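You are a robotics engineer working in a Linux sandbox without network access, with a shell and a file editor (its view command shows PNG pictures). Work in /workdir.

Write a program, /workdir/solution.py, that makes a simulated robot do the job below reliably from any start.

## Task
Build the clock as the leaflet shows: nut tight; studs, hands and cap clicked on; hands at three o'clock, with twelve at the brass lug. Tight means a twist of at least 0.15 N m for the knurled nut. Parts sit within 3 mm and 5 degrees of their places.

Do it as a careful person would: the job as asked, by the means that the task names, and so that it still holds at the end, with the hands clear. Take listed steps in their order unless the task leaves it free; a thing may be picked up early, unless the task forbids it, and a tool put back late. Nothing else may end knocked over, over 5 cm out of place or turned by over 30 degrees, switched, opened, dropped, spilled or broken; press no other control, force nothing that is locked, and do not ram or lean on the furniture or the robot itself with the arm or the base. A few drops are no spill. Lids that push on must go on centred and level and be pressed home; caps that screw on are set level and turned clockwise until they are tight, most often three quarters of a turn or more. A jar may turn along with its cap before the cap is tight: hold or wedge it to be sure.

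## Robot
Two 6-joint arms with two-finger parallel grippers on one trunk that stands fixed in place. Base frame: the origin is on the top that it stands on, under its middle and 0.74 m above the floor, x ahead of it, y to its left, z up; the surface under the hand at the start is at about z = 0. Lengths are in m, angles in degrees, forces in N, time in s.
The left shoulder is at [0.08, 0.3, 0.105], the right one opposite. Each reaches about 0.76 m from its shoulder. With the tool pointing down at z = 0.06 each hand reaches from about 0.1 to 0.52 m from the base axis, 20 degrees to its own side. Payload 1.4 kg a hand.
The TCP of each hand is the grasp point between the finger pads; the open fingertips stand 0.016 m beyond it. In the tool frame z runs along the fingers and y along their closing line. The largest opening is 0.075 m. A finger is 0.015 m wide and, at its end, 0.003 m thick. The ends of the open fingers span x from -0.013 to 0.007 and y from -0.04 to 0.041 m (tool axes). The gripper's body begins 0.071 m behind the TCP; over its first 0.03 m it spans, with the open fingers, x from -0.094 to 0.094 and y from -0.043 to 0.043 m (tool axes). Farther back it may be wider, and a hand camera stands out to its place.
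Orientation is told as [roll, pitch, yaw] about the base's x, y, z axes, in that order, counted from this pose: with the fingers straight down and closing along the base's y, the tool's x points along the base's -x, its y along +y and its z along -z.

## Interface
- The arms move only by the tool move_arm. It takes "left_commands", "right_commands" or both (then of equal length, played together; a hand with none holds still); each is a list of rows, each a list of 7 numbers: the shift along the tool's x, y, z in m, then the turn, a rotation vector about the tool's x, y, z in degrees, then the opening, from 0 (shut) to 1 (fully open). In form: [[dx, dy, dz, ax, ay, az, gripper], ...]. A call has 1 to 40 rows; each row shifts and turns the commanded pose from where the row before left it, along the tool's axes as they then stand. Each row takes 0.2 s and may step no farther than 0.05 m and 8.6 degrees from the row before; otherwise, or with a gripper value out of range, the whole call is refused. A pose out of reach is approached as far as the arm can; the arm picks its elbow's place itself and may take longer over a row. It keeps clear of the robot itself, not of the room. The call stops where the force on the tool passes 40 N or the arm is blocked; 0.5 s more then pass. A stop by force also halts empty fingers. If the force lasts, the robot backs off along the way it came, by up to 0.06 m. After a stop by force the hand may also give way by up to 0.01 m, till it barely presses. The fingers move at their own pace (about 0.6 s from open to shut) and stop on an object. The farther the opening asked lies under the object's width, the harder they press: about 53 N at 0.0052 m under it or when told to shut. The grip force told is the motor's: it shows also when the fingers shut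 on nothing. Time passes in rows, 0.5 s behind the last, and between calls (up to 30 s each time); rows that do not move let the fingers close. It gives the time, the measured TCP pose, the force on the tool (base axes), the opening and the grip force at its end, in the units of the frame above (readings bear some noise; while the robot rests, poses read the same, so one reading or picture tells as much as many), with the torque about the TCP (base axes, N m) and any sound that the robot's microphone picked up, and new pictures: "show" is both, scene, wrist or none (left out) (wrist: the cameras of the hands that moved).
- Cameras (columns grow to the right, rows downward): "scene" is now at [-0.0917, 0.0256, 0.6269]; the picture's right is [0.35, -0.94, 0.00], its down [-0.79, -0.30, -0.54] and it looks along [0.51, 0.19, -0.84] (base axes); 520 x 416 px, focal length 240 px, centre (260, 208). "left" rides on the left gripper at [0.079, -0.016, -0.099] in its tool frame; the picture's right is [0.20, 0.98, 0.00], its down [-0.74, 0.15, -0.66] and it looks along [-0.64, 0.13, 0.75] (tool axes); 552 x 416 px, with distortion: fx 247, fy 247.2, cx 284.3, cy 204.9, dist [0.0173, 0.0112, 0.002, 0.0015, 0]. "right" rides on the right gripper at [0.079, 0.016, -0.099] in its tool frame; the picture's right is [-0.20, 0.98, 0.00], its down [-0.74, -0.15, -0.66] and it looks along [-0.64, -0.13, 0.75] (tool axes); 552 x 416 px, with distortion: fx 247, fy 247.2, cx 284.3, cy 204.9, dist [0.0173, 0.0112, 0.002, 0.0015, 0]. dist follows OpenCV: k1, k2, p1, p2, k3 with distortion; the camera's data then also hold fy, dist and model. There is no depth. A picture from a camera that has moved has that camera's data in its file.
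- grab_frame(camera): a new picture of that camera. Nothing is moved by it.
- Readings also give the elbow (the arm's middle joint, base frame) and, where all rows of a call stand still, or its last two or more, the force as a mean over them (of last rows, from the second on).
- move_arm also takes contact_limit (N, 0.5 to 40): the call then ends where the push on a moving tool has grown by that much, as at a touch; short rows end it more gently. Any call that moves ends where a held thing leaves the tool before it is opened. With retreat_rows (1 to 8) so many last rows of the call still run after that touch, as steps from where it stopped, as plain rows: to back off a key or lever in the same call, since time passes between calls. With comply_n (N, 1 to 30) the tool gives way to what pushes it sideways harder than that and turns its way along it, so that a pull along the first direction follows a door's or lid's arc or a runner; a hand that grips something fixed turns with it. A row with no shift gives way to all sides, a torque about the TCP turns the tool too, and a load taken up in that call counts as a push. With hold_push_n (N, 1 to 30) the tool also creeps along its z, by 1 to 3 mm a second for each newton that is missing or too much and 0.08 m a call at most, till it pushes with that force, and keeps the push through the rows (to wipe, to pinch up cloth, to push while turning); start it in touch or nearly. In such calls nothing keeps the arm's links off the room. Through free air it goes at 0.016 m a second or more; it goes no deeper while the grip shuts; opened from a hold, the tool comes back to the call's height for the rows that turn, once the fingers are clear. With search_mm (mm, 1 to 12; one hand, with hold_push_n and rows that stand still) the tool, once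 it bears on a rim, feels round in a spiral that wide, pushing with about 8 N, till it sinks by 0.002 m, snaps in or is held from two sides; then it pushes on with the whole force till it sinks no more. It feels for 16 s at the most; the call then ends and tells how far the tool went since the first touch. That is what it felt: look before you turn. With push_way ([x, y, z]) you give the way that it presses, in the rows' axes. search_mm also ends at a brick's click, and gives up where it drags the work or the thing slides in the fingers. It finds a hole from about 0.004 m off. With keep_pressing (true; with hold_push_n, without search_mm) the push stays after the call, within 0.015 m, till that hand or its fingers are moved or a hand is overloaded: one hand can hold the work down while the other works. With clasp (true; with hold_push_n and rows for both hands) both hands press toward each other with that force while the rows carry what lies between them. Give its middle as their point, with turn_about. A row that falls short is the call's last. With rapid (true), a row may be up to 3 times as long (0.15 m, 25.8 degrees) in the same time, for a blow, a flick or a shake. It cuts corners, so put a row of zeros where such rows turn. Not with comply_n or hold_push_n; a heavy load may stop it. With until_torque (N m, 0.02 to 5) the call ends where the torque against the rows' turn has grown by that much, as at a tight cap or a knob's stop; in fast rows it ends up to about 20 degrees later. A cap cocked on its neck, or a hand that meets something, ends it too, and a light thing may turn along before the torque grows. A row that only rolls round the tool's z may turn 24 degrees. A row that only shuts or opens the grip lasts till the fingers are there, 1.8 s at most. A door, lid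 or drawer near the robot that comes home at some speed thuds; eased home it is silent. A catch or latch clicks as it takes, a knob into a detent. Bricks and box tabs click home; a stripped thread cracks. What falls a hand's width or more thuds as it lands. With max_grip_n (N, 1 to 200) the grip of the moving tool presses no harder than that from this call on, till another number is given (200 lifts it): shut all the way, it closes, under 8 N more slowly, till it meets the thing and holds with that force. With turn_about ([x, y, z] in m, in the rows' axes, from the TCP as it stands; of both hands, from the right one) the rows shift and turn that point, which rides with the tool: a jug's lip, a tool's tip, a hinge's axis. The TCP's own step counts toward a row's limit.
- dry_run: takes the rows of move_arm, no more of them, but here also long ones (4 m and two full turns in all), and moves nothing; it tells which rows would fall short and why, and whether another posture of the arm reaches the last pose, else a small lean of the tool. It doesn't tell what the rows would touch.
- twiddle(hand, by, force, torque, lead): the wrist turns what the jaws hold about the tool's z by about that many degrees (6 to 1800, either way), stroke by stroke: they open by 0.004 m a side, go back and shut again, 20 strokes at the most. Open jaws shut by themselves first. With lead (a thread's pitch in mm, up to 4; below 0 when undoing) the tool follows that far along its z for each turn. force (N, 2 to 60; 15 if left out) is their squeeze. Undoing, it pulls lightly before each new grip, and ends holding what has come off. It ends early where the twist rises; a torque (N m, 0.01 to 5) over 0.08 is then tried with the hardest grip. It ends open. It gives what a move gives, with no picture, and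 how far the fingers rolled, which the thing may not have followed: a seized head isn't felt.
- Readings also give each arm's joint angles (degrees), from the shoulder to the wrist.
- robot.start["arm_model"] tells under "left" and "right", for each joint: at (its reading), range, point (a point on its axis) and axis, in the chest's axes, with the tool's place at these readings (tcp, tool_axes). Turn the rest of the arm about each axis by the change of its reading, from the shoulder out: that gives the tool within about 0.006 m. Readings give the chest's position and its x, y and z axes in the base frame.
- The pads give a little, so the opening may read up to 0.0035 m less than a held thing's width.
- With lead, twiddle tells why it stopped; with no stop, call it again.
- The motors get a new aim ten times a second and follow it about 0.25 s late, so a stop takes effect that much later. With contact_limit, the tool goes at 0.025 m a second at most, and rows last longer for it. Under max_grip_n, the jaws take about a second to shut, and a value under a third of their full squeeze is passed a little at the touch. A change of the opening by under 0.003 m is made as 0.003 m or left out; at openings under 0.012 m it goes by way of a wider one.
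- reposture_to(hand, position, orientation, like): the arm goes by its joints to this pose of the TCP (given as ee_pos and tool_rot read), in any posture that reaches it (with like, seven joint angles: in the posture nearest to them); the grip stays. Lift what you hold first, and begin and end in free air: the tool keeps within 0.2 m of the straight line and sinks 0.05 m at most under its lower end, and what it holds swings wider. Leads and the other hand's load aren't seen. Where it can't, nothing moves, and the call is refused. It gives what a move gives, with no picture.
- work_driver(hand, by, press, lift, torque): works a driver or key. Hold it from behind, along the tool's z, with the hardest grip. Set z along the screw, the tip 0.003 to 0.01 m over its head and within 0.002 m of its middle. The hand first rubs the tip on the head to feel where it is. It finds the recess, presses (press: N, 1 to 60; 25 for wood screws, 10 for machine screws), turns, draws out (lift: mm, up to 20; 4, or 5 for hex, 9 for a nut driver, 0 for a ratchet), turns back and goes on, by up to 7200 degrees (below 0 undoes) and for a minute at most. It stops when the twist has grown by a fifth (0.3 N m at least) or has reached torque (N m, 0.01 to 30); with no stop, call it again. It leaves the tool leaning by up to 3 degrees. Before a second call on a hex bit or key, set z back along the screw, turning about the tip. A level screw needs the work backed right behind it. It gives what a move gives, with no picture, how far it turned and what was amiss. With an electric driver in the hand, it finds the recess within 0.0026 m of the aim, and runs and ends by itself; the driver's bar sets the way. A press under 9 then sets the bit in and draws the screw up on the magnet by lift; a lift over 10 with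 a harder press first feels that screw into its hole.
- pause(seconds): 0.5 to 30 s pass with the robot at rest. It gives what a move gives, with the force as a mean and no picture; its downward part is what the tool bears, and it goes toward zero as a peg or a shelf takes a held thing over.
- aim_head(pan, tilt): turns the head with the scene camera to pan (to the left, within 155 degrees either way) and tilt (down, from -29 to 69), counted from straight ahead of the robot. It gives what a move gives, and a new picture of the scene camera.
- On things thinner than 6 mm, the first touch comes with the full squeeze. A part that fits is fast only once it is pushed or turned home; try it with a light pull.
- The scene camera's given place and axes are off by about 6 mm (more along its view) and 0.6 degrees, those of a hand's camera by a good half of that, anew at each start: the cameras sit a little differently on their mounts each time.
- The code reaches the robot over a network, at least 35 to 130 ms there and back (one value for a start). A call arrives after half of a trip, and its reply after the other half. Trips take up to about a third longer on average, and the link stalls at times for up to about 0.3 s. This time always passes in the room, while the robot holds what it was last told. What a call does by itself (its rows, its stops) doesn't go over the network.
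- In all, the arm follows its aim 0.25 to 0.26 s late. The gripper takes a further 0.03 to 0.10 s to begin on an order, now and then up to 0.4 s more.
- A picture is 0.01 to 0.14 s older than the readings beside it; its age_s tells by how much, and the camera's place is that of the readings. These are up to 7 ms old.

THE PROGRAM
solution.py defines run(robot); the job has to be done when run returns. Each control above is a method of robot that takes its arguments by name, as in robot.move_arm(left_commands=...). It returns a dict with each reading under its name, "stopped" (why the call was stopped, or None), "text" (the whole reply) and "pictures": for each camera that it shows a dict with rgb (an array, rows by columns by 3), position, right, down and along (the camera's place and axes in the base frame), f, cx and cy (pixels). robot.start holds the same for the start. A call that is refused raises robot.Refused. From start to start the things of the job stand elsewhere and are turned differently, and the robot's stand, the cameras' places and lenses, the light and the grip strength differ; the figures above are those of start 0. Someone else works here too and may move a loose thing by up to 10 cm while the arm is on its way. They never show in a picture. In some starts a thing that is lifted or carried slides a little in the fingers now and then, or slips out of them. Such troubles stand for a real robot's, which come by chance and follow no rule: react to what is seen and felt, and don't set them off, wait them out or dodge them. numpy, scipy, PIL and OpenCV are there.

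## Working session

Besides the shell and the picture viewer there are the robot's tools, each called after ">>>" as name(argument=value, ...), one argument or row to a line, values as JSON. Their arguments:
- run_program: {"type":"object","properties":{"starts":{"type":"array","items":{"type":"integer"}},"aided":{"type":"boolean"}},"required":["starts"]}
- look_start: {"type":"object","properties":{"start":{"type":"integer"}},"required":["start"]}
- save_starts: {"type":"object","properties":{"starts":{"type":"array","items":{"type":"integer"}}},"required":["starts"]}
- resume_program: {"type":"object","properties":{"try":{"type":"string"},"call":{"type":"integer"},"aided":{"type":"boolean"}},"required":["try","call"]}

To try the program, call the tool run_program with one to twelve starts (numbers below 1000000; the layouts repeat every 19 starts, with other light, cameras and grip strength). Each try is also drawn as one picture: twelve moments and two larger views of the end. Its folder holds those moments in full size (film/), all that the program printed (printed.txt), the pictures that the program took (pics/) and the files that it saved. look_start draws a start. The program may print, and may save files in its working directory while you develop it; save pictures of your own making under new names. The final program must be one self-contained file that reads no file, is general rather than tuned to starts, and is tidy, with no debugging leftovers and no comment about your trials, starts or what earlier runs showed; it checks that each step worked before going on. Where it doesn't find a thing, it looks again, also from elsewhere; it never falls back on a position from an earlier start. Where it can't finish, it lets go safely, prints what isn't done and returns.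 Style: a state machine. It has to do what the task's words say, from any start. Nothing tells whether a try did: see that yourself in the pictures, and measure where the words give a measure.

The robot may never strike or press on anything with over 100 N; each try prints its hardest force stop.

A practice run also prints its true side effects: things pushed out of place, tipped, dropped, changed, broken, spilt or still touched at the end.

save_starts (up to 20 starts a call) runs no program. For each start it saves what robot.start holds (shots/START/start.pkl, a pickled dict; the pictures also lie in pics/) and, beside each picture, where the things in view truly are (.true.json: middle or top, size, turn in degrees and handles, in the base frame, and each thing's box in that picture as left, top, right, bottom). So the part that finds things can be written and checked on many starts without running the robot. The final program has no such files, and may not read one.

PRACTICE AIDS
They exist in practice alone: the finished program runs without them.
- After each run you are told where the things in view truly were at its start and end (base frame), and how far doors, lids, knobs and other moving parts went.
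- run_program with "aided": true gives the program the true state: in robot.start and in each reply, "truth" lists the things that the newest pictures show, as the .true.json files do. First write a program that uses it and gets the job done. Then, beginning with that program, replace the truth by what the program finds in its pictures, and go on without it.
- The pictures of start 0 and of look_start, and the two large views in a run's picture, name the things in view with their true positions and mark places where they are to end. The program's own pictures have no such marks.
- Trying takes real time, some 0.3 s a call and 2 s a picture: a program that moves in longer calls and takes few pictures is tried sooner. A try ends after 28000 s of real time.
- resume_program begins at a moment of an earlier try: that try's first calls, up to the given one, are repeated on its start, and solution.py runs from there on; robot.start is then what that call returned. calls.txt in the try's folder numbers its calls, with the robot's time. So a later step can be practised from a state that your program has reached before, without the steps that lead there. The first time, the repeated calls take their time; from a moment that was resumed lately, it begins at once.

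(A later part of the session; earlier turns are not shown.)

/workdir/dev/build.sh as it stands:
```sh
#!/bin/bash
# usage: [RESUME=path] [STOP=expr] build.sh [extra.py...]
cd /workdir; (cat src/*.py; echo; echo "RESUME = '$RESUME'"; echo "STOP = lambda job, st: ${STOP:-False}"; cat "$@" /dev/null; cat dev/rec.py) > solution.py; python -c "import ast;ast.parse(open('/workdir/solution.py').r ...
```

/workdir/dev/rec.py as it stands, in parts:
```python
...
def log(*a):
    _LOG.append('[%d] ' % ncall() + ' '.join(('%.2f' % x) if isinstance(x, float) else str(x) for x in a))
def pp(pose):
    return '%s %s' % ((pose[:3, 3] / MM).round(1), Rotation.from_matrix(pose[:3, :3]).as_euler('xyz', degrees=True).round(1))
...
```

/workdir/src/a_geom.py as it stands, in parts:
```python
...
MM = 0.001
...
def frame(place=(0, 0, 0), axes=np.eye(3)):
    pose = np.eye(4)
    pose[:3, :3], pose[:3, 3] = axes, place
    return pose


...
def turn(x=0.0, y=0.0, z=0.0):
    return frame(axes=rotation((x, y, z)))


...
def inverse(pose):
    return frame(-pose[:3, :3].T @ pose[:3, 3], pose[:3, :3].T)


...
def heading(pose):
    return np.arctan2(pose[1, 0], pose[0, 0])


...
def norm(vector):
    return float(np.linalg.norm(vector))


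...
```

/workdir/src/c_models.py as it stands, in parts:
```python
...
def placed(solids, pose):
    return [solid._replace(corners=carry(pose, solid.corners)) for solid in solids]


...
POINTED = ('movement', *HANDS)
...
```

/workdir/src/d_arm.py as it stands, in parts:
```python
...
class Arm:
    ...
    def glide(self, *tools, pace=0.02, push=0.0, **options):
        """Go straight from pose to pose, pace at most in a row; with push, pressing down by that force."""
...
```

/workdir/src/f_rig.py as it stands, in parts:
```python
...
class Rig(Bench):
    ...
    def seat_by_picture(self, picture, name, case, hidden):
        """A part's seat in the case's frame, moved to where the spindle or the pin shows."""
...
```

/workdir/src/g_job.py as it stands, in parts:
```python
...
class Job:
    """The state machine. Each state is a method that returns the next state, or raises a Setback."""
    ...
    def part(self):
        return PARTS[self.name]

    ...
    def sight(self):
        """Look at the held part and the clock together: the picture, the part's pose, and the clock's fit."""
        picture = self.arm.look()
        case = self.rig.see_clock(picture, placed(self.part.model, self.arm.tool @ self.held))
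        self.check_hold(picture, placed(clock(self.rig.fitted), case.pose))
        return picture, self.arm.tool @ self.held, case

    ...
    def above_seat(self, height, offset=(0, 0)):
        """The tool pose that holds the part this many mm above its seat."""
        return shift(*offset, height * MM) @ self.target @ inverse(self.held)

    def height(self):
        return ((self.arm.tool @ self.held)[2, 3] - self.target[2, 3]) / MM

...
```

```bash
cd /workdir && grep -v -e travel -e taken -e settle -e stroke -e 'nut grip' runs/023_start15/log.txt | sed -n '/SET_ON/,$p' | cut -c1-170
```

```text
[52] ===== SET_ON movement t=104
[54] clock 0.81 [-0.35  1.03 -0.46  0.25  0.04  0.17] T<[307. 150.  21.] -90.0 0 [ 0. 41.]>
[54] in hand 0.95 378 px 2.37 [ 0.52 -0.49 -2.02  0.39  0.26  0.05] T<[283. 149.  68.] -90.0 0 [41. 95.]>
[54] mark left case 0.81 [-0.35  1.03 -0.46  0.25  0.04  0.17]
[56]   above 9 11.81 [0.27 0.11]
[57]   down 9 2.74 [ 0.08 -0.32] [-0.8, 0.0, -0.2]
[57] ===== LET_GO movement t=113
[58]   seated -0.89
[61] ===== INSPECT movement t=117
[63] clock 0.86 [ 0.2  -0.85  0.03  0.15  0.08 -0.18] T<[307. 150.  21.] -90.0 0 [ 0. 41.]>
[63] inspect movement 0.89 [ 0.51  0.06 -0.1  -0.01  0.03  0.15] T<[283. 150.  37.] -90.0 0 [10. 63.]>
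[63] ===== CHOOSE movement t=118
[63] ===== FIND face t=118
[65] face 0.99 0.71 0.99 [281.  371.8  28.8] [  0.1   0.5 -14.1] T<[283. 364.  34.] -103.0 0 [30. 38.]>
[65] find face 0.99 [281.  371.8  28.8] [  0.1   0.5 -14.1] T<[283. 364.  34.] -103.0 0 [30. 38.]>
[65] ===== LIFT_FACE face t=121
[65] face plans [(13, 'right', 1, 96, 24, 109), (13, 'right', -1, 88, 24, 101), (13, 'right', -1, 80, 24, 93), (13, 'right', 1, 100, 24, 113)]
[68] face by holder 0.68 274 [ 2.61 -8.27  1.07 -0.69  1.3  -0.53]
[70] at rim [-1.86  3.88 -3.25 -0.64 -0.22 -0.4 ]
[72] lifted right tip [288.8 300.5  93.4] F [-0.1, -0.3, -1.7] T [-0.08, 0.0, 0.02] open 7.4 60.20
[72] ===== LAY_FACE face t=140
[75] face 0.89 0.95 0.90 [283.8 160.7  92.5] [-7.8 -5.1 -0.3] T<[282. 161.  97.] -90.0 9 [ 73. 120.]>
[75] face held [-3.94  6.8   0.51  0.63 -1.63  0.28] [-2.8  8.5 92.5] [-7.8 -5.1  0.5]
[80] face 0.92 0.99 0.92 [287.9 152.   72.8] [-8.3 -3.  -0.3] T<[286. 153.  77.] -90.0 9 [56. 99.]>
[80] face held [ 1.06 -0.    0.21 -0.04  0.21  0.  ] [ 1.4 -0.1 72.8] [-8.3 -3.   0.4]
[85] face 0.89 0.97 0.90 [287.  151.5  66.3] [-8.4 -3.  -0.6] T<[285. 152.  70.] -90.0 9 [49. 92.]>
[85] face held [ 1.21 -0.34  0.11 -0.04 -0.01 -0.15] [ 0.6 -0.6 66.3] [-8.4 -3.   0.2]
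[88] face 0.94 0.94 0.95 [287.5 151.7  60.8] [-8.3 -3.1 -0.6] T<[285. 152.  65.] -90.0 9 [44. 87.]>
[88] face held [ 0.69 -0.32 -0.32  0.01 -0.09 -0.06] [ 1.  -0.4 60.8] [-8.3 -3.1  0.2]
[94] face 0.95 1.00 0.95 [287.4 152.7  55.1] [-8.9 -2.8 -0.9] T<[285. 153.  59.] -90.0 10 [37. 81.]>
[94] face held [ 0.95  0.69 -0.1  -0.37  0.15 -0.4 ] [ 0.9  0.6 55.1] [-8.9 -2.8 -0.1]
[95] laid [ 0.8  0.8 49.8] [-8.4 -3.2  0.3]
[99] ===== TURN_FACE face t=174
[101] face 0.94 0.85 0.93 [288.6 151.4  24.9] [ 0.2  0.2 -0.1] T<[287. 150.  30.] -89.0 0 [26. 34.]>
[101] face lies [ 2.1 -0.7 24.9] [0.2 0.2 0.7]
[101] ===== CHOOSE face t=175
[101] ===== PICK washer t=175
[103] see washer 1.00 62 [-2.5  -1.82  0.09  0.   -0.    0.42] T<[329.  -9.  18.] -102.0 0 [16. 19.]>
[108] grip left tip [329.4  -8.8  16.1] F [-0.5, 0.6, 0.2] T [-0.02, -0.01, 0.01] open 26.3 60.10
[109] see washer 0.83 44 [-0.97 -1.09  0.02  0.   -0.    0.36] T<[329.  -9.  18.] -102.0 0 [16. 19.]>
[109] held [ 1.3 -0.3 15.1] [ 179.9   -0.  -126.9]
[110] ===== SET_ON washer t=185
[112] clock 0.94 [ 1.77 -0.1  -1.06  0.05  0.09  0.47] T<[307. 150.  21.] -90.0 0 [ 0. 41.]>
[112] in hand 0.68 44 px 0.28 [ 0.44 -0.03 -0.73  0.02  1.07  0.01] T<[287. 150.  80.] -86.0 0 [78. 81.]>
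[112] seat 0.66 38 [-0.15 -0.4 ]
[112] mark left case 0.94 [ 1.77 -0.1  -1.06  0.05  0.09  0.47]
[114]   above 29 32.46 [ 0.28 -0.32]
[115]   down 29 23.47 [0.21 0.08] [0.2, -0.3, -0.6]
[116]   above 18 21.77 [0.07 0.39]
[117]   down 18 12.53 [ 0.04 -0.46] [-0.6, -0.1, 0.4]
[121]   above 11 13.68 [ 0.33 -0.37]
[122]   down 11 7.69 [ 0.94 -0.75] [-0.8, 0.4, 0.2]
[122] ===== LET_GO washer t=200
[123]   seated 1.87
[126] ===== INSPECT washer t=204
[128] clock 0.98 [-0.3  -0.74 -1.01  0.06 -0.01 -0.18] T<[307. 150.  21.] -90.0 0 [ 0. 41.]>
[128] inspect washer 0.49 [-0.37  0.29  0.01 -0.   -0.    0.04] T<[288. 150.  36.] -102.0 0 [34. 37.]>
[128] ===== CHOOSE washer t=205
[128] ===== PICK nut t=205
[130] see nut 0.93 57 [-2.09 -1.13  0.02 -0.   -0.    0.83] T<[317. -68.  19.] -102.0 0 [16. 22.]>
[137] grip left tip [317.1 -69.2  18.7] F [1.0, -0.8, 0.6] T [0.04, 0.06, 0.01] open 21.5 60.00
[138] see nut 1.00 33 [ 1.44  0.67  0.02  0.   -0.   -0.1 ] T<[317. -67.  20.] -104.0 0 [17. 23.]>
[138] held [-0.7  0.2 17.7] [ 179.9   -0.2 -162.9]
[139] ===== SET_ON nut t=217
[141] clock 0.88 [ 0.31  0.15 -0.93 -0.01  0.    0.03] T<[307. 150.  21.] -90.0 0 [ 0. 41.]>
[141] in hand 0.79 33 px 0.60 [-0.22  0.05  1.74  0.   -3.89 -0.01] T<[287. 151.  83.] -53.0 0 [80. 86.]>
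[141] seat 0.64 42 [-0.13 -0.52]
[141] mark left case 0.88 [ 0.31  0.15 -0.93 -0.01  0.    0.03]
[145]   above 26 28.70 [-0.32  0.28]
[146]   down 26 20.19 [0.13 0.08] [0.0, 0.3, -0.3]
[147]   above 15 17.76 [0.11 0.01]
[148]   down 15 9.19 [-0.16  0.12] [-0.4, 0.6, 1.1]
[148] ===== TIGHTEN nut t=228
[149]   nut at 5.55
[232]   ~ move_arm stopped in row 5 (left hand): the torque grew by the amount asked; the commanded pose is now the measured one
[233] twist left tip [286.8 150.5  38.5] F [1.4, -1.0, 0.0] T [-0.05, 0.07, 0.08] open 22.6 59.50
[234] twist left tip [286.3 150.9  38.3] F [-0.8, 0.2, 0.2] T [-0.06, 0.02, 0.2] open 22.6 59.70
[235] twist left tip [286.4 150.9  38.3] F [-0.6, 1.3, 0.2] T [-0.06, -0.01, 0.32] open 22.6 60.10
[236] twist left tip [286.4 151.1  38.2] F [-0.6, 0.7, 0.3] T [-0.01, -0.01, 0.4] open 22.6 60.40
[239] ===== INSPECT nut t=433
[241] clock 0.89 [ 0.42 -0.81 -0.53 -0.05  0.01 -1.72] T<[309. 150.  21.] -91.0 0 [ 0. 41.]>
[241] inspect nut 0.79 [-0.39  0.6   0.   -0.    0.   -0.61] T<[288. 151.  40.] -65.0 0 [37. 43.]>
[241] ===== CHOOSE nut t=434
[241] ===== PICK stud at 12 t=434
[243] see stud at 12 1.00 35 [ 1.8  -0.86 -0.02  0.   -0.    0.04] T<[213.  21.  22.] -102.0 0 [16. 27.]>
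[252] grip left tip [212.8  16.6  20.2] F [1.0, -0.3, 0.5] T [0.02, -0.02, -0.04] open 12.6 60.40
[253] see stud at 12 1.00 17 [ 0.05 -0.96 -0.01  0.   -0.   -0.04] T<[213.  21.  22.] -101.0 0 [16. 27.]>
[253] held [ 1.5  0.1 19.2] [-179.8   -0.2 -139. ]
[254] ===== SET_ON stud at 12 t=448
[256] clock 0.80 [ 1.05  2.27 -2.68  0.11 -0.15 -1.35] T<[309. 150.  21.] -91.0 0 [ 0. 41.]>
[256] in hand 0.99 17 px 0.17 [ 0.58 -0.15 -0.92  0.02 -0.14 -0.03] T<[352. 149.  69.] -68.0 1 [63. 74.]>
[256] seat 0.94 17 [-0.01  0.29]
[256] mark left case 0.80 [ 1.05  2.27 -2.68  0.11 -0.15 -1.35]
[259]   above 7 10.72 [0.01 0.13]
[260]   down 7 6.62 [1.5  0.02] [0.5, -1.2, 3.5]
[261] clock 0.77 [-0.29 -0.45 -2.06  0.04  0.11 -0.07] T<[309. 150.  21.] -91.0 0 [ 0. 41.]>
[261] in hand 0.77 13 px 1.44 [ 0.29  0.14 -1.77 -0.02  0.33  0.01] T<[354. 150.  47.] -67.0 1 [41. 52.]>
[261]   caught [2.72 0.55] dz -1.70
[267]   above 7 9.59 [-4.5   0.43]
[268]   down 7 8.68 [-3.32  0.61] [1.8, -0.9, 4.3]
[269] clock 0.79 [-0.2  -0.57 -1.76 -0.07  0.07 -0.16] T<[309. 150.  21.] -91.0 0 [ 0. 41.]>
[269] in hand 1.00 18 px 1.24 [ 1.78 -0.15 -0.07  0.02 -5.21 -0.02] T<[349. 151.  47.] -67.0 1 [41. 52.]>
[269]   caught [-1.89  0.98] dz -1.65
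[274]   above 7 10.46 [-0.6  -2.05]
[275]   down 7 3.54 [-0.75 -1.64] [0.0, 1.0, 0.0]
[275] ===== SNAP stud at 12 t=469
[276]   push 8 [-0.31  0.13  1.81] [-0.5, 0.1, 8.7] 
[277]   push 13 [-0.27  0.54  1.07] [0.9, 0.4, 12.5] 
[278]   push 18 [-0.49  0.12  0.04] [0.6, 0.3, 17.5] 
[279]   ~ move_arm heard: snap
[279]   push 22 [-0.52  0.14 -1.13] [1.1, -0.3, 21.8] snap
[282] ===== INSPECT stud at 12 t=478
[284] clock 0.81 [-0.42 -0.64 -1.47  0.02  0.02 -0.36] T<[309. 150.  21.] -91.0 0 [ 0. 41.]>
[284] inspect stud at 12 0.81 [ 0.68  0.46  0.01  0.    0.   -0.22] T<[353. 150.  40.] -67.0 0 [34. 45.]>
[284] ===== CHOOSE stud at 12 t=479
[284] ===== PICK stud at 3 t=479
[286] see stud at 3 1.00 36 [ 1.98  0.34 -0.01  0.   -0.   -0.21] T<[204. -22.  22.] -101.0 0 [16. 27.]>
[294] grip left tip [204.4 -24.6  20. ] F [-0.2, 0.6, 0.1] T [0.02, -0.05, 0.02] open 12.6 60.00
[295] see stud at 3 1.00 16 [ 0.   -0.01 -0.01 -0.   -0.    0.08] T<[205. -22.  22.] -101.0 0 [16. 27.]>
[295] held [-0.4  0.3 19. ] [ 180.    -0.1 -143.7]
[296] ===== SET_ON stud at 3 t=491
[298] clock 0.84 [ 1.42 -2.71 -0.81 -0.38 -0.07 -0.17] T<[309. 150.  21.] -91.0 0 [ 0. 41.]>
[298] in hand 0.96 14 px 0.52 [ 0.76 -0.   -1.45  0.    0.14  0.  ] T<[286.  89.  66.] -79.0 1 [61. 72.]>
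[298] seat 0.98 16 [ 0.06 -0.28]
[298] mark left case 0.84 [ 1.42 -2.71 -0.81 -0.38 -0.07 -0.17]
[300]   above 7 10.17 [-0.05 -0.58]
[301]   down 7 0.99 [ 0.8  -0.86] [0.4, 0.1, -0.4]
[301] ===== SNAP stud at 3 t=498
[302]   push 8 [-0.52  0.23 -1.2 ] [-0.1, -0.1, 7.4] 
[303]   push 13 [-0.64  0.15 -2.07] [-0.2, -0.7, 12.8] 
[304]   push 18 [-1.06  0.18 -2.52] [0.9, -2.2, 18.1] 
[305]   push 22 [-0.82  0.55 -3.02] [0.8, -1.5, 20.6] 
[308] ===== PRESS stud at 3 t=507
[312]   push 10 [-0.74  0.15  1.37] [1.5, -0.8, 11.9] 
[313]   push 20 [-0.43  0.73 -0.4 ] [0.6, -0.7, 18.7] 
[314]   ~ move_arm heard: snap
[314]   push 26 [-1.24  1.62 -2.92] [1.2, -1.0, 24.7] snap
[315] ===== INSPECT stud at 3 t=516
[317] clock 0.87 [-0.58 -0.53 -0.04 -0.21  0.02 -0.07] T<[309. 150.  21.] -91.0 0 [ 0. 41.]>
[317] inspect stud at 3 0.83 [ 0.53 -0.45  0.   -0.    0.    0.  ] T<[288.  87.  40.] -79.0 0 [34. 45.]>
[317] ===== CHOOSE stud at 3 t=517
[317] ===== PICK stud at 6 t=517
[319] see stud at 6 0.97 36 [ 2.84  0.37 -0.02  0.   -0.   -0.34] T<[195. -65.  22.] -101.0 0 [16. 27.]>
[323] grip left tip [195.4 -68.9  19. ] F [0.4, 0.3, 0.0] T [-0.02, -0.01, 0.0] open 12.6 59.90
[324] see stud at 6 1.00 15 [-0.19  0.09 -0.    0.   -0.   -0.3 ] T<[196. -65.  22.] -101.0 0 [16. 27.]>
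[324] held [ 0.2  0.3 18. ] [-179.9    0.1 -147.8]
[325] ===== SET_ON stud at 6 t=526
[327] clock 0.85 [-0.84 -1.19  0.14 -0.05  0.25 -0.05] T<[309. 150.  21.] -91.0 0 [ 0. 41.]>
[327] in hand 0.64 15 px 0.10 [ 0.19  0.01 -0.25 -0.    0.12 -0.  ] T<[224. 152.  66.] -74.0 1 [60. 72.]>
[327] seat 1.00 18 [-0.52 -0.04]
[327] mark left case 0.85 [-0.84 -1.19  0.14 -0.05  0.25 -0.05]
[330]   above 7 9.72 [-0.37  0.31]
[331]   down 7 1.87 [ 0.8  -0.28] [0.3, 0.9, 0.6]
[331] ===== SNAP stud at 6 t=535
[332]   push 8 [ 0.04 -0.19 -0.65] [0.0, -1.0, 8.9] 
[333]   push 13 [-0.35 -0.21 -0.97] [-0.6, -1.0, 12.3] 
[334]   push 18 [-0.62  0.26 -1.53] [0.1, -0.6, 17.6] 
[335]   ~ move_arm heard: snap
[335]   push 22 [-0.7   0.07 -2.66] [1.1, -2.0, 20.6] snap
[338] ===== INSPECT stud at 6 t=543
[340] clock 0.86 [-0.11  0.3   0.3   0.06  0.3   0.1 ] T<[308. 150.  21.] -91.0 0 [ 0. 41.]>
[340] inspect stud at 6 0.88 [-0.01 -0.12  0.01  0.    0.    0.01] T<[224. 152.  40.] -73.0 0 [34. 45.]>
[340] ===== CHOOSE stud at 6 t=544
[340] ===== PICK stud at 9 t=544
[342] see stud at 9 0.97 36 [ 2.44  0.72 -0.02  0.   -0.   -0.42] T<[ 187. -108.   22.] -101.0 0 [16. 27.]>
[347] grip left tip [ 186.8 -111.3   19.3] F [-0.4, 0.6, 0.3] T [0.02, -0.02, -0.02] open 12.6 59.60
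[348] see stud at 9 1.00 14 [ 0.19  0.31  0.    0.   -0.   -0.05] T<[ 186. -109.   22.] -101.0 0 [16. 27.]>
[348] held [-0.7  0.4 18.3] [-179.8    0.2 -151.1]
[349] ===== SET_ON stud at 9 t=554
[351] clock 0.73 [-1.    3.46 -1.07  0.28  0.4   0.62] T<[308. 150.  21.] -91.0 0 [ 0. 41.]>
[351] in hand 0.64 14 px 0.13 [ 0.2   0.01 -0.18 -0.    0.   -0.01] T<[290. 211.  68.] -49.0 1 [62. 73.]>
[351] seat 1.00 18 [0.29 0.19]
[351] mark left case 0.73 [-1.    3.46 -1.07  0.28  0.4   0.62]
[354]   above 7 9.64 [ 0.52 -0.01]
[355]   down 7 1.72 [ 0.91 -0.44] [0.0, -1.5, 0.9]
[355] ===== SNAP stud at 9 t=564
[356]   push 8 [ 0.07 -0.15 -1.23] [-0.2, 0.6, 6.5] 
[357]   push 13 [-0.44 -0.32 -1.8 ] [1.2, -1.1, 10.4] 
[358]   ~ move_arm heard: snap
[358]   push 18 [-0.38 -0.26 -3.33] [1.9, -1.6, 15.0] snap
[361] ===== INSPECT stud at 9 t=571
[363] clock 0.88 [-0.41 -0.82 -0.74  0.51  0.32 -0.42] T<[308. 150.  21.] -91.0 0 [ 0. 41.]>
[363] inspect stud at 9 0.89 [ 0.5   0.67  0.01 -0.    0.    0.15] T<[289. 215.  40.] -49.0 0 [34. 45.]>
[363] ===== CHOOSE stud at 9 t=572
[363] ===== PICK hour hand t=572
[366] see hour hand 1.00 92 [-0.1  -1.01 -0.04 -0.   -0.   -0.03] T<[289.  -8.  19.] -101.0 0 [16. 22.]>
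[375] grip right tip [290.6   8.8  18.3] F [-0.3, -1.3, 0.0] T [-0.02, 0.03, 0.03] open 15.2 60.20
[376] see hour hand 0.94 80 [ 0.16 -0.66 -0.02 -0.   -0.01 -0.68] T<[289.  -8.  19.] -102.0 0 [16. 22.]>
[376] held [ 0.5  0.2 17.3] [-179.9   -0.     0.8]
[377] ===== HAND_OVER hour hand t=591
[379] put right tip [123.9 136.2   5.3] F [0.8, -0.6, 3.2] T [0.01, 0.03, 0.01] open 15.2 59.80
[381] SETBACK hour hand the right hand cannot reach the place
[381] ===== RECOVER hour hand t=600
```

```bash
cd /workdir && grep -n "hold_push_n\|search_mm" dev/*.py runs/*/solution.py | cut -c1-220 | head; grep -h "push\|search" runs/00[2-7]*/calls.txt | cut -c1-250 | head -10; cat dev/t21.py; sed -n 60,75p runs/023_start0/calls.txt | cut -c1-200; cat runs/023_start15/printed.txt | tail -30
```

```text
dev/x3.py:12:        L.run([], rest=3, hold_push_n=8, search_mm=5)
runs/006_start13/solution.py:525:        if 'hold_push_n' in options:
runs/007_start11/solution.py:525:        if 'hold_push_n' in options:
runs/007_start15/solution.py:525:        if 'hold_push_n' in options:
runs/008_start11/solution.py:525:        if 'hold_push_n' in options:
runs/009_start11/solution.py:525:        if 'hold_push_n' in options:
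runs/009_start11/solution.py:720:        L.run([], rest=3, hold_push_n=8, search_mm=5)
runs/010_start11/solution.py:525:        if 'hold_push_n' in options:
runs/011_start11/solution.py:560:        if 'hold_push_n' in options:
runs/011_start15/solution.py:560:        if 'hold_push_n' in options:
from core import *
def track(run,side='left'):
    r=Rec(run); rb=FakeRobot(int(r.dir.split('start')[-1])); a=Arm(rb,side); aim=a.read_tool(); out=[]; qa=a.joints
    for i,(n,kw,rep) in enumerate(r.calls,1):
        if n=='move_arm' and side+'_commands' in kw:
            for row in kw[side+'_commands']:
                aim=nudge(aim,np.r_[row[:3],np.radians(row[3:6])])
            a._note(rep)
            if rep['stopped']: aim=a.read_tool()
            qa=a.unchain(aim,a.joints)
            out.append((i,len(kw[side+'_commands']),qa,a.joints,np.array(rep[side+'_force']),rep['time_s']))
    return a,out
if __name__=='__main__':
    a,out=track(sys.argv[1]); np.set_printoptions(precision=2,floatmode='fixed',sign=' ')
    for p,o in zip(out,out[1:]):
        if int(sys.argv[2])<=o[0]<=int(sys.argv[3]): print(o[0],o[1],'dcmd',(o[2]-p[2])[:5]/DEG,'dq',(o[3]-p[3])[:5]/DEG,'lag',(o[2]-o[3])[:5]/DEG,'Fz',o[4][2])
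60 113.8 s grab_frame
61 115.1 s move_arm
62 120.2 s move_arm
63 120.3 s grab_frame
64 121.3 s move_arm
65 122.2 s move_arm
66 124.0 s move_arm
67 124.1 s grab_frame
68 125.1 s move_arm
69 125.9 s move_arm
70 126.8 s move_arm
71 127.6 s move_arm
72 128.4 s move_arm
73 130.2 s move_arm
74 130.4 s grab_frame
75 131.4 s move_arm
```

```bash
cd /workdir && cat dev/x3.py; cat runs/009_start11/log.txt 2>/dev/null | cut -c1-420 | head -30; sed -n 520,535p runs/009_start11/solution.py; cd dev; python t21.py 023_start0 62 133 | cut -c1-170
```

```text
def run(robot):
    class Fake: start = pickle.load(open('/workdir/shots/11/start.pkl', 'rb'))
    L = Arm(Fake, 'left'); L.robot = robot
    L.errors = np.array([0.02,0.33,0.39,1.95,1.25,-2.47,-0.05,0.14,-0.11,1.49,2.15,1.24,-0.06,0.24,0.06]) * np.r_[[DEG] * 6, [MM] * 6, [DEG] * 3]
    d = pickle.load(open('/workdir/runs/007_start11/rec.pkl', 'rb')); mv = {m['call']: m for m in d['moves']}
    g = inverse(mv[57]['tool']) @ [f for f in d['fits'] if f['call'] == 58][0]['fit'][0]
    L.joints = mv[61]['joints']; L._note(robot.start); L.aim = L.chain(mv[61]['aim'])[0]; L.grip = 0.0
    seat = shift(0.3377, 0.1488, 0.010)
    for dx, dy, a in ((0, 0, 0), (2, 0, 0), (-2, 2, 0), (0, -3, 0), (1, 1, 1.5), (-1, 1, -2), (0, 0, 3)):
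        t = shift(z=0.012) @ seat @ shift(dx * MM, dy * MM) @ turn(z=a * DEG) @ inverse(g); L.glide(shift(z=0.005) @ t); L.glide(t)
        before = pp(inverse(seat) @ L.tool @ g); t0 = L.reply['time_s']
        L.run([], rest=3, hold_push_n=8, search_mm=5)
        log(dx, dy, a, before, '->', pp(inverse(seat) @ L.tool @ g), L.reply['left_force'], L.reply['time_s'] - t0)
        L.glide(shift(z=0.018) @ L.tool)
    L.look()
[3]   ~ move_arm the left tool went since the first touch: [0.0001, 0.0005, -0.0089] | stopped in row 3 (left hand): it sank and bears again, or is held from two sides; the commanded pose is now the measured one
[3] 0 0 0 [ 1.2  0.3 13.6] [ 0.1 -0.3 -0.2] -> [ 1.   0.6 -1.4] [-0.   0.2  0.1] [0.1, -1.7, 0.1] 3.30
[7]   ~ move_arm the left tool went since the first touch: [-0.0003, 0.0009, -0.0021]
[7] 2 0 0 [ 2.7  0.1 11.4] [-0.1 -0.1  0.2] -> [4.5 0.6 4.7] [-1.3 -5.3 -0.4] [1.9, -1.7, 7.5] 17.40
[11]   ~ move_arm the left tool went since the first touch: [-0.0007, 0.0005, 0.0002]
[11] -2 2 0 [-10.7   6.5   7.1] [0.8 2.7 0.2] -> [-11.2   7.6   7.2] [-1.2  1.3  0.6] [0.6, -3.0, 9.1] 16.80
[15]   ~ move_arm the left tool went since the first touch: [0.0006, -0.0002, -0.0005]
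[15] 0 -3 0 [-18.2  11.1  10.4] [ 1.9  4.8 -0.3] -> [-16.2  12.9  10.3] [1.6 2.1 0.4] [1.9, -3.5, 9.1] 16.70
[19]   ~ move_arm the left tool went since the first touch: [-0.0002, 0.0041, 0.0013]
[19] 1 1 1.50 [-10.9  14.6   9.1] [2.7 2.5 0.9] -> [-10.5  19.5  10.1] [0.5 2.4 2. ] [1.3, -1.0, 8.2] 16.80
[23]   ~ move_arm the left tool went since the first touch: [0.0047, 0.0057, 0.0009]
[23] -1 1 -2 [ 1.4 11.5  6.5] [ 2.1 -0.  -2.3] -> [ 6.3 17.5  6.8] [ 0.5  0.2 -2.6] [-3.7, 1.9, 7.6] 16.70
[27]   ~ move_arm the left tool went since the first touch: [0.0012, -0.0016, -0.0008]
[27] 0 0 3 [9.1 3.2 7. ] [ 0.8 -1.1  3.3] -> [11.4  4.1  6.3] [-2.7 -5.4  2.9] [1.3, -2.4, 8.6] 16.80
                self.aim = row
            self._note(self.robot.move_arm(**{self.side + '_commands': commands}, **options))
            if self.reply['stopped'] or 'out of reach' in self.reply['text']:
                self.aim = self.read_tool()
                return False
        if 'hold_push_n' in options:
            self.aim = self.read_tool()
        return True

    def glide(self, tool, pace=0.02, **options):
        """Go straight to a pose near by."""
        joints = self.solve(tool)
        if self.margin(joints) < 0:
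            return False
        step = difference(self.aim, self.chain(joints)[0])
        count = int(max(norm(step[:3]) / pace, norm(step[3:]) / (6 * DEG))) + 1
62 22 dcmd [-13.01 -17.45  20.29  -3.05  -0.20] dq [-12.97 -17.56  19.16  -2.32  -0.26] lag [-0.02 -0.27  0.24 -0.16  0.07] Fz 0.4
64 1 dcmd [ 0.20 -0.32  1.72 -1.70  0.59] dq [ 0.16 -0.19  1.91 -2.02  0.50] lag [ 0.02 -0.41  0.05  0.16  0.16] Fz -0.1
65 1 dcmd [ 0.01  0.23  0.94 -1.27  0.08] dq [ 0.02 -0.08  1.04 -1.19  0.01] lag [ 0.02 -0.10 -0.06  0.08  0.23] Fz 0.0
66 6 dcmd [ 0.00  0.71  1.32 -2.03 -0.00] dq [-0.05  0.12  0.78 -1.03 -0.04] lag [ 0.06  0.50  0.48 -0.91  0.27] Fz 4.4
68 1 dcmd [ 0.03 -0.61 -1.45  2.05  0.00] dq [ 0.10 -0.05 -0.30  0.85  0.07] lag [-0.01 -0.06 -0.66  0.29  0.20] Fz 0.1
69 1 dcmd [-0.01  0.07 -0.34  0.10  0.06] dq [-0.00  0.01 -0.55  0.18 -0.03] lag [-0.01 -0.00 -0.46  0.22  0.29] Fz 0.1
70 1 dcmd [-0.01  0.07 -0.07  0.01  0.08] dq [-0.01  0.03 -0.01 -0.02 -0.00] lag [-0.01  0.04 -0.52  0.25  0.37] Fz -0.7
71 1 dcmd [-0.00  0.05 -0.07  0.03  0.08] dq [ 0.00  0.00  0.00  0.00  0.00] lag [-0.01  0.09 -0.58  0.28  0.44] Fz -1.5
72 1 dcmd [-0.00  0.05 -0.06  0.02  0.08] dq [ 0.14  0.04 -0.03 -0.03  0.59] lag [-0.16  0.10 -0.62  0.33 -0.07] Fz -0.1
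73 6 dcmd [-0.00  0.71  1.31 -2.03  0.00] dq [-0.02  0.20  0.68 -1.33  0.02] lag [-0.14  0.61  0.02 -0.37 -0.09] Fz 3.5
75 1 dcmd [ 0.22 -0.97 -1.00  1.97  0.00] dq [ 0.02 -0.08 -0.12  0.96 -0.08] lag [ 0.06 -0.28 -0.86  0.64 -0.01] Fz -0.6
76 1 dcmd [ 0.04 -0.16 -0.17  0.20 -0.19] dq [ 0.13  0.01 -0.43  0.34  0.05] lag [-0.04 -0.44 -0.60  0.50 -0.25] Fz -1.0
77 1 dcmd [-0.03 -0.16  0.05  0.03 -0.21] dq [-0.05 -0.45  0.06 -0.06 -0.21] lag [-0.02 -0.15 -0.61  0.59 -0.25] Fz -1.5
78 1 dcmd [-0.01  0.07  0.02  0.06 -0.11] dq [-0.06 -0.01  0.03 -0.03 -0.00] lag [ 0.03 -0.07 -0.62  0.67 -0.36] Fz -0.4
79 1 dcmd [ 0.02  0.07  0.00  0.07 -0.11] dq [-0.22  0.06 -0.04  0.05 -0.50] lag [ 0.26 -0.06 -0.58  0.69  0.03] Fz -0.5
80 1 dcmd [ 0.13  0.04  0.02  0.04  0.14] dq [ 0.14  0.02 -0.08  0.34  0.31] lag [ 0.25 -0.04 -0.47  0.39 -0.14] Fz -0.9
81 6 dcmd [ 0.06  0.74  1.38 -2.15 -0.01] dq [ 0.27  0.13  0.83 -1.27  0.06] lag [ 0.04  0.57  0.07 -0.50 -0.21] Fz 2.7
83 1 dcmd [-0.17 -0.61 -1.44  2.05  0.00] dq [-0.22  0.03 -0.62  1.13 -0.07] lag [ 0.09 -0.07 -0.74  0.42 -0.14] Fz -1.8
84 1 dcmd [-0.05  0.00 -0.10 -0.05 -0.01] dq [ 0.09 -0.06 -0.22 -0.03  0.06] lag [-0.05 -0.01 -0.63  0.41 -0.21] Fz -0.9
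85 1 dcmd [-0.10  0.03  0.01 -0.03 -0.04] dq [-0.16  0.02 -0.02  0.00 -0.00] lag [ 0.01  0.01 -0.60  0.38 -0.24] Fz -0.2
86 6 dcmd [-0.00  0.71  1.31 -2.03 -0.00] dq [ 0.16  0.35  0.45 -1.16 -0.03] lag [-0.16  0.37  0.27 -0.49 -0.21] Fz 2.9
88 1 dcmd [ 0.01 -1.17 -0.76  1.93  0.00] dq [-0.10 -0.34 -0.02  1.03 -0.03] lag [-0.05 -0.46 -0.47  0.40 -0.18] Fz -1.3
89 1 dcmd [-0.05 -0.21  0.08 -0.02 -0.01] dq [ 0.02 -0.16  0.00  0.07  0.05] lag [-0.12 -0.51 -0.39  0.31 -0.24] Fz 0.1
90 6 dcmd [-0.00  0.72  1.32 -2.03 -0.00] dq [-0.11  0.05  0.62 -1.12 -0.21] lag [-0.01  0.16  0.31 -0.60 -0.03] Fz 3.0
92 1 dcmd [-0.14 -0.32 -1.81  2.12 -0.00] dq [-0.10 -0.06 -0.79  1.16 -0.06] lag [-0.04 -0.09 -0.70  0.35  0.02] Fz -1.4
93 1 dcmd [-0.02  0.08 -0.08 -0.03  0.10] dq [ 0.04  0.07 -0.08 -0.08  0.05] lag [-0.10 -0.09 -0.70  0.40  0.07] Fz 0.4
94 1 dcmd [-0.04  0.04 -0.03  0.01  0.07] dq [-0.00 -0.01 -0.02  0.02 -0.00] lag [-0.14 -0.04 -0.71  0.38  0.15] Fz -0.1
95 1 dcmd [-0.04  0.04 -0.03 -0.00  0.08] dq [ 0.03 -0.06 -0.04  0.02  0.27] lag [-0.21  0.06 -0.70  0.36 -0.05] Fz -1.0
96 6 dcmd [ 0.00  0.71  1.32 -2.03  0.00] dq [-0.03  0.21  0.85 -1.59  0.06] lag [-0.18  0.56 -0.24 -0.07 -0.11] Fz 1.9
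98 1 dcmd [-0.08 -0.99 -0.98  1.97 -0.00] dq [ 0.09 -0.29 -0.16  1.12 -0.02] lag [-0.35 -0.14 -1.05  0.77 -0.09] Fz -1.6
99 1 dcmd [-0.13 -0.03 -0.18  0.19 -0.08] dq [-0.04  0.05 -0.28  0.23 -0.00] lag [-0.44 -0.22 -0.96  0.74 -0.17] Fz -1.7
100 1 dcmd [-0.11 -0.05 -0.04  0.08 -0.08] dq [-0.34  0.03 -0.26  0.31 -0.27] lag [-0.21 -0.30 -0.74  0.51  0.03] Fz -2.6
101 6 dcmd [-0.00  0.72  1.32 -2.03 -0.00] dq [-0.21  0.10  0.55 -1.32  0.02] lag [-0.00  0.32  0.03 -0.20  0.00] Fz 0.9
103 1 dcmd [ 0.55 -1.00 -0.97  1.98  0.01] dq [ 0.43 -0.13 -0.22  1.24 -0.03] lag [ 0.11 -0.55 -0.73  0.53  0.04] Fz -1.3
104 1 dcmd [ 0.22 -0.19  0.09 -0.06  0.06] dq [ 0.23 -0.45  0.06 -0.00  0.11] lag [ 0.10 -0.29 -0.69  0.47 -0.01] Fz -1.8
105 1 dcmd [ 0.11  0.03  0.07 -0.06  0.01] dq [-0.01  0.03 -0.01 -0.02 -0.00] lag [ 0.22 -0.29 -0.62  0.43 -0.00] Fz -0.5
106 1 dcmd [ 0.11  0.02  0.07 -0.05  0.01] dq [ 0.09 -0.16  0.05 -0.03 -0.04] lag [ 0.24 -0.11 -0.60  0.40  0.04] Fz 0.1
107 1 dcmd [ 0.07  0.10  0.04 -0.04  0.03] dq [ 0.19  0.06 -0.02  0.06 -0.05] lag [ 0.12 -0.06 -0.54  0.31  0.12] Fz -0.8
108 1 dcmd [-0.03  0.07  0.05 -0.07  0.05] dq [-0.05 -0.00  0.01 -0.09  0.05] lag [ 0.15  0.02 -0.50  0.33  0.12] Fz -1.0
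109 6 dcmd [-0.00  0.79  1.37 -2.06  0.03] dq [ 0.10  0.34  0.62 -1.19  0.01] lag [ 0.04  0.46  0.25 -0.54  0.14] Fz 4.0
111 1 dcmd [-0.53 -0.32 -1.80  2.12 -0.00] dq [-0.56 -0.05 -0.41  0.90 -0.03] lag [ 0.07  0.19 -1.14  0.68  0.16] Fz -1.6
112 1 dcmd [-0.04  0.13 -0.30  0.16  0.03] dq [-0.07  0.07 -0.39  0.09  0.01] lag [ 0.11  0.24 -1.06  0.76  0.18] Fz -0.9
113 6 dcmd [-0.00  0.72  1.32 -2.03 -0.00] dq [ 0.06  0.56  0.12 -0.95 -0.08] lag [ 0.05  0.39  0.14 -0.32  0.26] Fz 3.0
115 1 dcmd [ 0.01 -1.24 -0.68  1.92  0.00] dq [-0.08 -0.71  0.08  1.12  0.07] lag [ 0.14 -0.14 -0.62  0.48  0.19] Fz -0.3
116 1 dcmd [ 0.01 -0.10  0.11 -0.02  0.03] dq [-0.01  0.03 -0.01 -0.02 -0.00] lag [ 0.16 -0.27 -0.50  0.48  0.22] Fz 0.2
117 1 dcmd [ 0.02 -0.12  0.11 -0.01  0.03] dq [ 0.01 -0.02  0.02 -0.00  0.00] lag [ 0.17 -0.37 -0.41  0.48  0.26] Fz -0.1
118 1 dcmd [ 0.01 -0.11  0.10 -0.01  0.03] dq [ 0.06 -0.34  0.20  0.01 -0.04] lag [ 0.12 -0.14 -0.50  0.45  0.33] Fz -0.4
119 6 dcmd [-0.00  0.72  1.32 -2.04  0.00] dq [-0.04  0.13  0.76 -1.11  0.01] lag [ 0.16  0.46  0.06 -0.48  0.32] Fz 3.6
121 2 dcmd [ 0.16  0.18 -2.41  2.23  0.00] dq [ 0.14  0.43 -1.33  0.99 -0.05] lag [ 0.18  0.21 -1.02  0.77  0.37] Fz -1.3
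122 1 dcmd [ 0.01  0.23 -0.25  0.14  0.07] dq [-0.05  0.42 -0.59  0.37  0.35] lag [ 0.24  0.02 -0.68  0.54  0.09] Fz -0.3
123 1 dcmd [ 0.04  0.03  0.04 -0.04 -0.10] dq [ 0.08  0.06 -0.04 -0.01 -0.00] lag [ 0.21 -0.00 -0.59  0.51 -0.02] Fz -2.1
124 1 dcmd [ 0.00 -0.00  0.06 -0.04 -0.10] dq [ 0.26 -0.07  0.09 -0.11  0.05] lag [-0.06  0.06 -0.62  0.58 -0.17] Fz 0.3
125 1 dcmd [-0.13  0.03  0.02  0.02 -0.13] dq [-0.31  0.16 -0.03  0.17 -0.28] lag [ 0.13 -0.07 -0.57  0.44 -0.02] Fz -1.4
126 6 dcmd [-0.00  0.71  1.31 -2.03 -0.00] dq [ 0.07  0.43  0.39 -0.95 -0.04] lag [ 0.05  0.22  0.36 -0.64  0.02] Fz 3.2
128 1 dcmd [-0.25 -1.06 -0.89  1.95 -0.00] dq [-0.22 -0.65  0.21  0.81  0.03] lag [ 0.02 -0.19 -0.74  0.50 -0.01] Fz -0.9
129 1 dcmd [-0.03 -0.11 -0.05 -0.03  0.01] dq [-0.02  0.07 -0.04  0.06 -0.05] lag [ 0.01 -0.37 -0.74  0.41  0.05] Fz -1.2
130 1 dcmd [-0.02 -0.14 -0.03 -0.06  0.04] dq [ 0.03 -0.01 -0.01 -0.07  0.05] lag [-0.04 -0.51 -0.76  0.41  0.04] Fz -0.4
131 1 dcmd [-0.03 -0.14 -0.02 -0.03  0.01] dq [-0.05  0.07 -0.27  0.16 -0.09] lag [-0.02 -0.72 -0.51  0.23  0.14] Fz -1.4
132 6 dcmd [-0.00  0.72  1.32 -2.03 -0.00] dq [-0.01 -0.46  1.10 -1.62  0.08] lag [-0.01  0.46 -0.29 -0.19  0.07] Fz 2.3
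```

```bash
cd /workdir && cat > dev/x8.py <<'EOF'
def _miss(self): return ((self.arm.tool @ self.held) - self.target)[:2, 3]
def _trials(self, ledge, sink, names, count, F=2.5):
    arm, rng = self.arm, np.random.default_rng(1)
    def inside(): return self.height() < ledge - 0.6 - min(sink / 2, 2)
    def circle(r, F, turns=3, n=8, tap=False):
        k = np.arange(1, turns * n + 1); rad = r * np.minimum(k / 4, 1 - 0.7 * k / len(k)); ph = rng.uniform(0, 7)
        return [self.above_seat(ledge - 0.5 + (1.5 * (-1) ** i if tap else 0), (a * MM * np.cos(ph + 2 * np.pi * i / n), a * MM * np.sin(ph + 2 * np.pi * i / n))) for i, a in zip(k, rad)] + [self.above_seat(ledge - 1)]
    res = {n: [] for n in names}
    for t in range(count):
        for name in names:
            off = rng.uniform(0, 7); off = 1.5 * MM * np.array([np.cos(off), np.sin(off)])
            arm.trim = np.zeros(6)
            arm.glide(self.above_seat(ledge + 10), pace=0.006, rest=0)
            arm.glide(self.above_seat(ledge + 4, off), self.above_seat(ledge - 3, off), pace=0.003, rest=0)
            log('TRIAL', name, self.height(), _miss(self) / MM)
            if inside(): continue
            n = 0
            while n < 4 and not inside():
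                n += 1
                if name == 'c4': arm.glide(*circle(4, F), push=F, rest=0)
                if name == 'c7': arm.glide(*circle(7, F), push=F, rest=0)
                if name == 't4': arm.glide(*circle(4, F, tap=True), push=1.5, rest=0)
                if name == 'drag':
                    e = _miss(self); d = -e / norm(e)
                    arm.glide(*[self.above_seat(ledge - 0.5, d * s * MM) for s in np.arange(0, 7.1, 1)], push=F, rest=0)
                log('   ', name, n, self.height(), _miss(self) / MM, arm.reply['left_force'], pp(inverse(self.target) @ arm.tool @ self.held))
            res[name].append(n if inside() else 'X')
        arm.glide(self.above_seat(ledge + 10), pace=0.006, rest=0)
        picture, pose, case = self.sight()
        seat = self.rig.seat_by_picture(picture, self.name, case.pose, placed(self.part.model, pose))
        seen = case.pose @ seat
        self.target = frame((*seen[:2, 3], self.target[2, 3])) @ turn(z=heading(seen if self.name in POINTED else self.target))
    log('RESULT', res); print(res)
    raise KeyboardInterrupt
Job.pass_ledge = lambda self, ledge, sink, seat: _trials(self, ledge, sink, ['c4', 'c7', 't4', 'drag'], 6)
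EOF
RESUME=/workdir/runs/023_start0/ck_61_SET_ON.pkl dev/build.sh dev/x8.py
```

```text
(no output)
```

>>> resume_program(
  try="023_start0",
  call=61,
  aided=true,
)

```text
start 0: the program ran to its end; ended at 507 s after 126 calls; force stops 0; side effects: clock works is still touched; picture: runs/024_start0/film.png
truly, at the start (base frame, m): clock movement middle [0.394, -0.02, 0.027], turned 31.0 degrees; poured clock face middle [0.239, 0.381, 0.034], turned -89.0 degrees; washer middle [0.23, -0.026, 0.018], turned -65.0 degrees; knurled nut middle [0.255, -0.08, 0.019], turned -65.0 degrees; hour stud middle [0.119, -0.072, 0.022], turned -65.0 degrees; hour stud middle [0.137, -0.111, 0.022], turned -65.0 degrees; hour stud middle [0.156, -0.151, 0.022], turned -65.0 degrees; hour stud middle [0.175, -0.191, 0.022], turned -65.0 degrees; hour hand middle [0.197, -0.049, 0.019], turned -65.0 degrees; minute hand middle [0.196, -0.141, 0.019], turned 25.0 degrees; clock case middle [0.307, 0.15, 0.021], turned -90.0 degrees; clock leaflet middle [0.614, 0.157, 0.133], turned -88.0 degrees; long frame rail middle [0.282, 0.505, 0.011], turned 0.0 degrees; peg board middle [0.202, -0.105, 0.01], turned -65.0 degrees; short frame rail middle [0.282, 0.554, 0.011], turned 0.0 degrees; long frame rail middle [0.282, 0.603, 0.011], turned 0.0 degrees
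truly, at the end (base frame, m): clock movement middle [0.28, 0.154, 0.054], turned -91.0 degrees; poured clock face middle [0.239, 0.381, 0.034], turned -89.0 degrees; washer middle [0.23, -0.026, 0.018], turned -65.0 degrees; knurled nut middle [0.255, -0.08, 0.019], turned -65.0 degrees; hour stud middle [0.119, -0.072, 0.022], turned -65.0 degrees; hour stud middle [0.137, -0.111, 0.022], turned -65.0 degrees; hour stud middle [0.175, -0.191, 0.022], turned -65.0 degrees; hour hand middle [0.197, -0.049, 0.019], turned -65.0 degrees; minute hand middle [0.196, -0.141, 0.019], turned 25.0 degrees; centre cap middle [0.281, -0.135, 0.021], turned -65.0 degrees; clock case middle [0.306, 0.152, 0.021], turned -91.0 degrees; peg board middle [0.202, -0.105, 0.01], turned -65.0 degrees; clock leaflet middle [0.614, 0.157, 0.133], turned -88.0 degrees; long frame rail middle [0.282, 0.505, 0.011], turned 0.0 degrees; short frame rail middle [0.282, 0.554, 0.011], turned 0.0 degrees; long frame rail middle [0.282, 0.603, 0.011], turned 0.0 degrees
{'c4': ['X', 'X', 'X', 1], 'c7': [1, 2, 'X', 3, 2, 1], 't4': [1, 'X', 'X', 'X', 4, 'X'], 'drag': [3, 'X', 2, 2, 2, 'X']}
```

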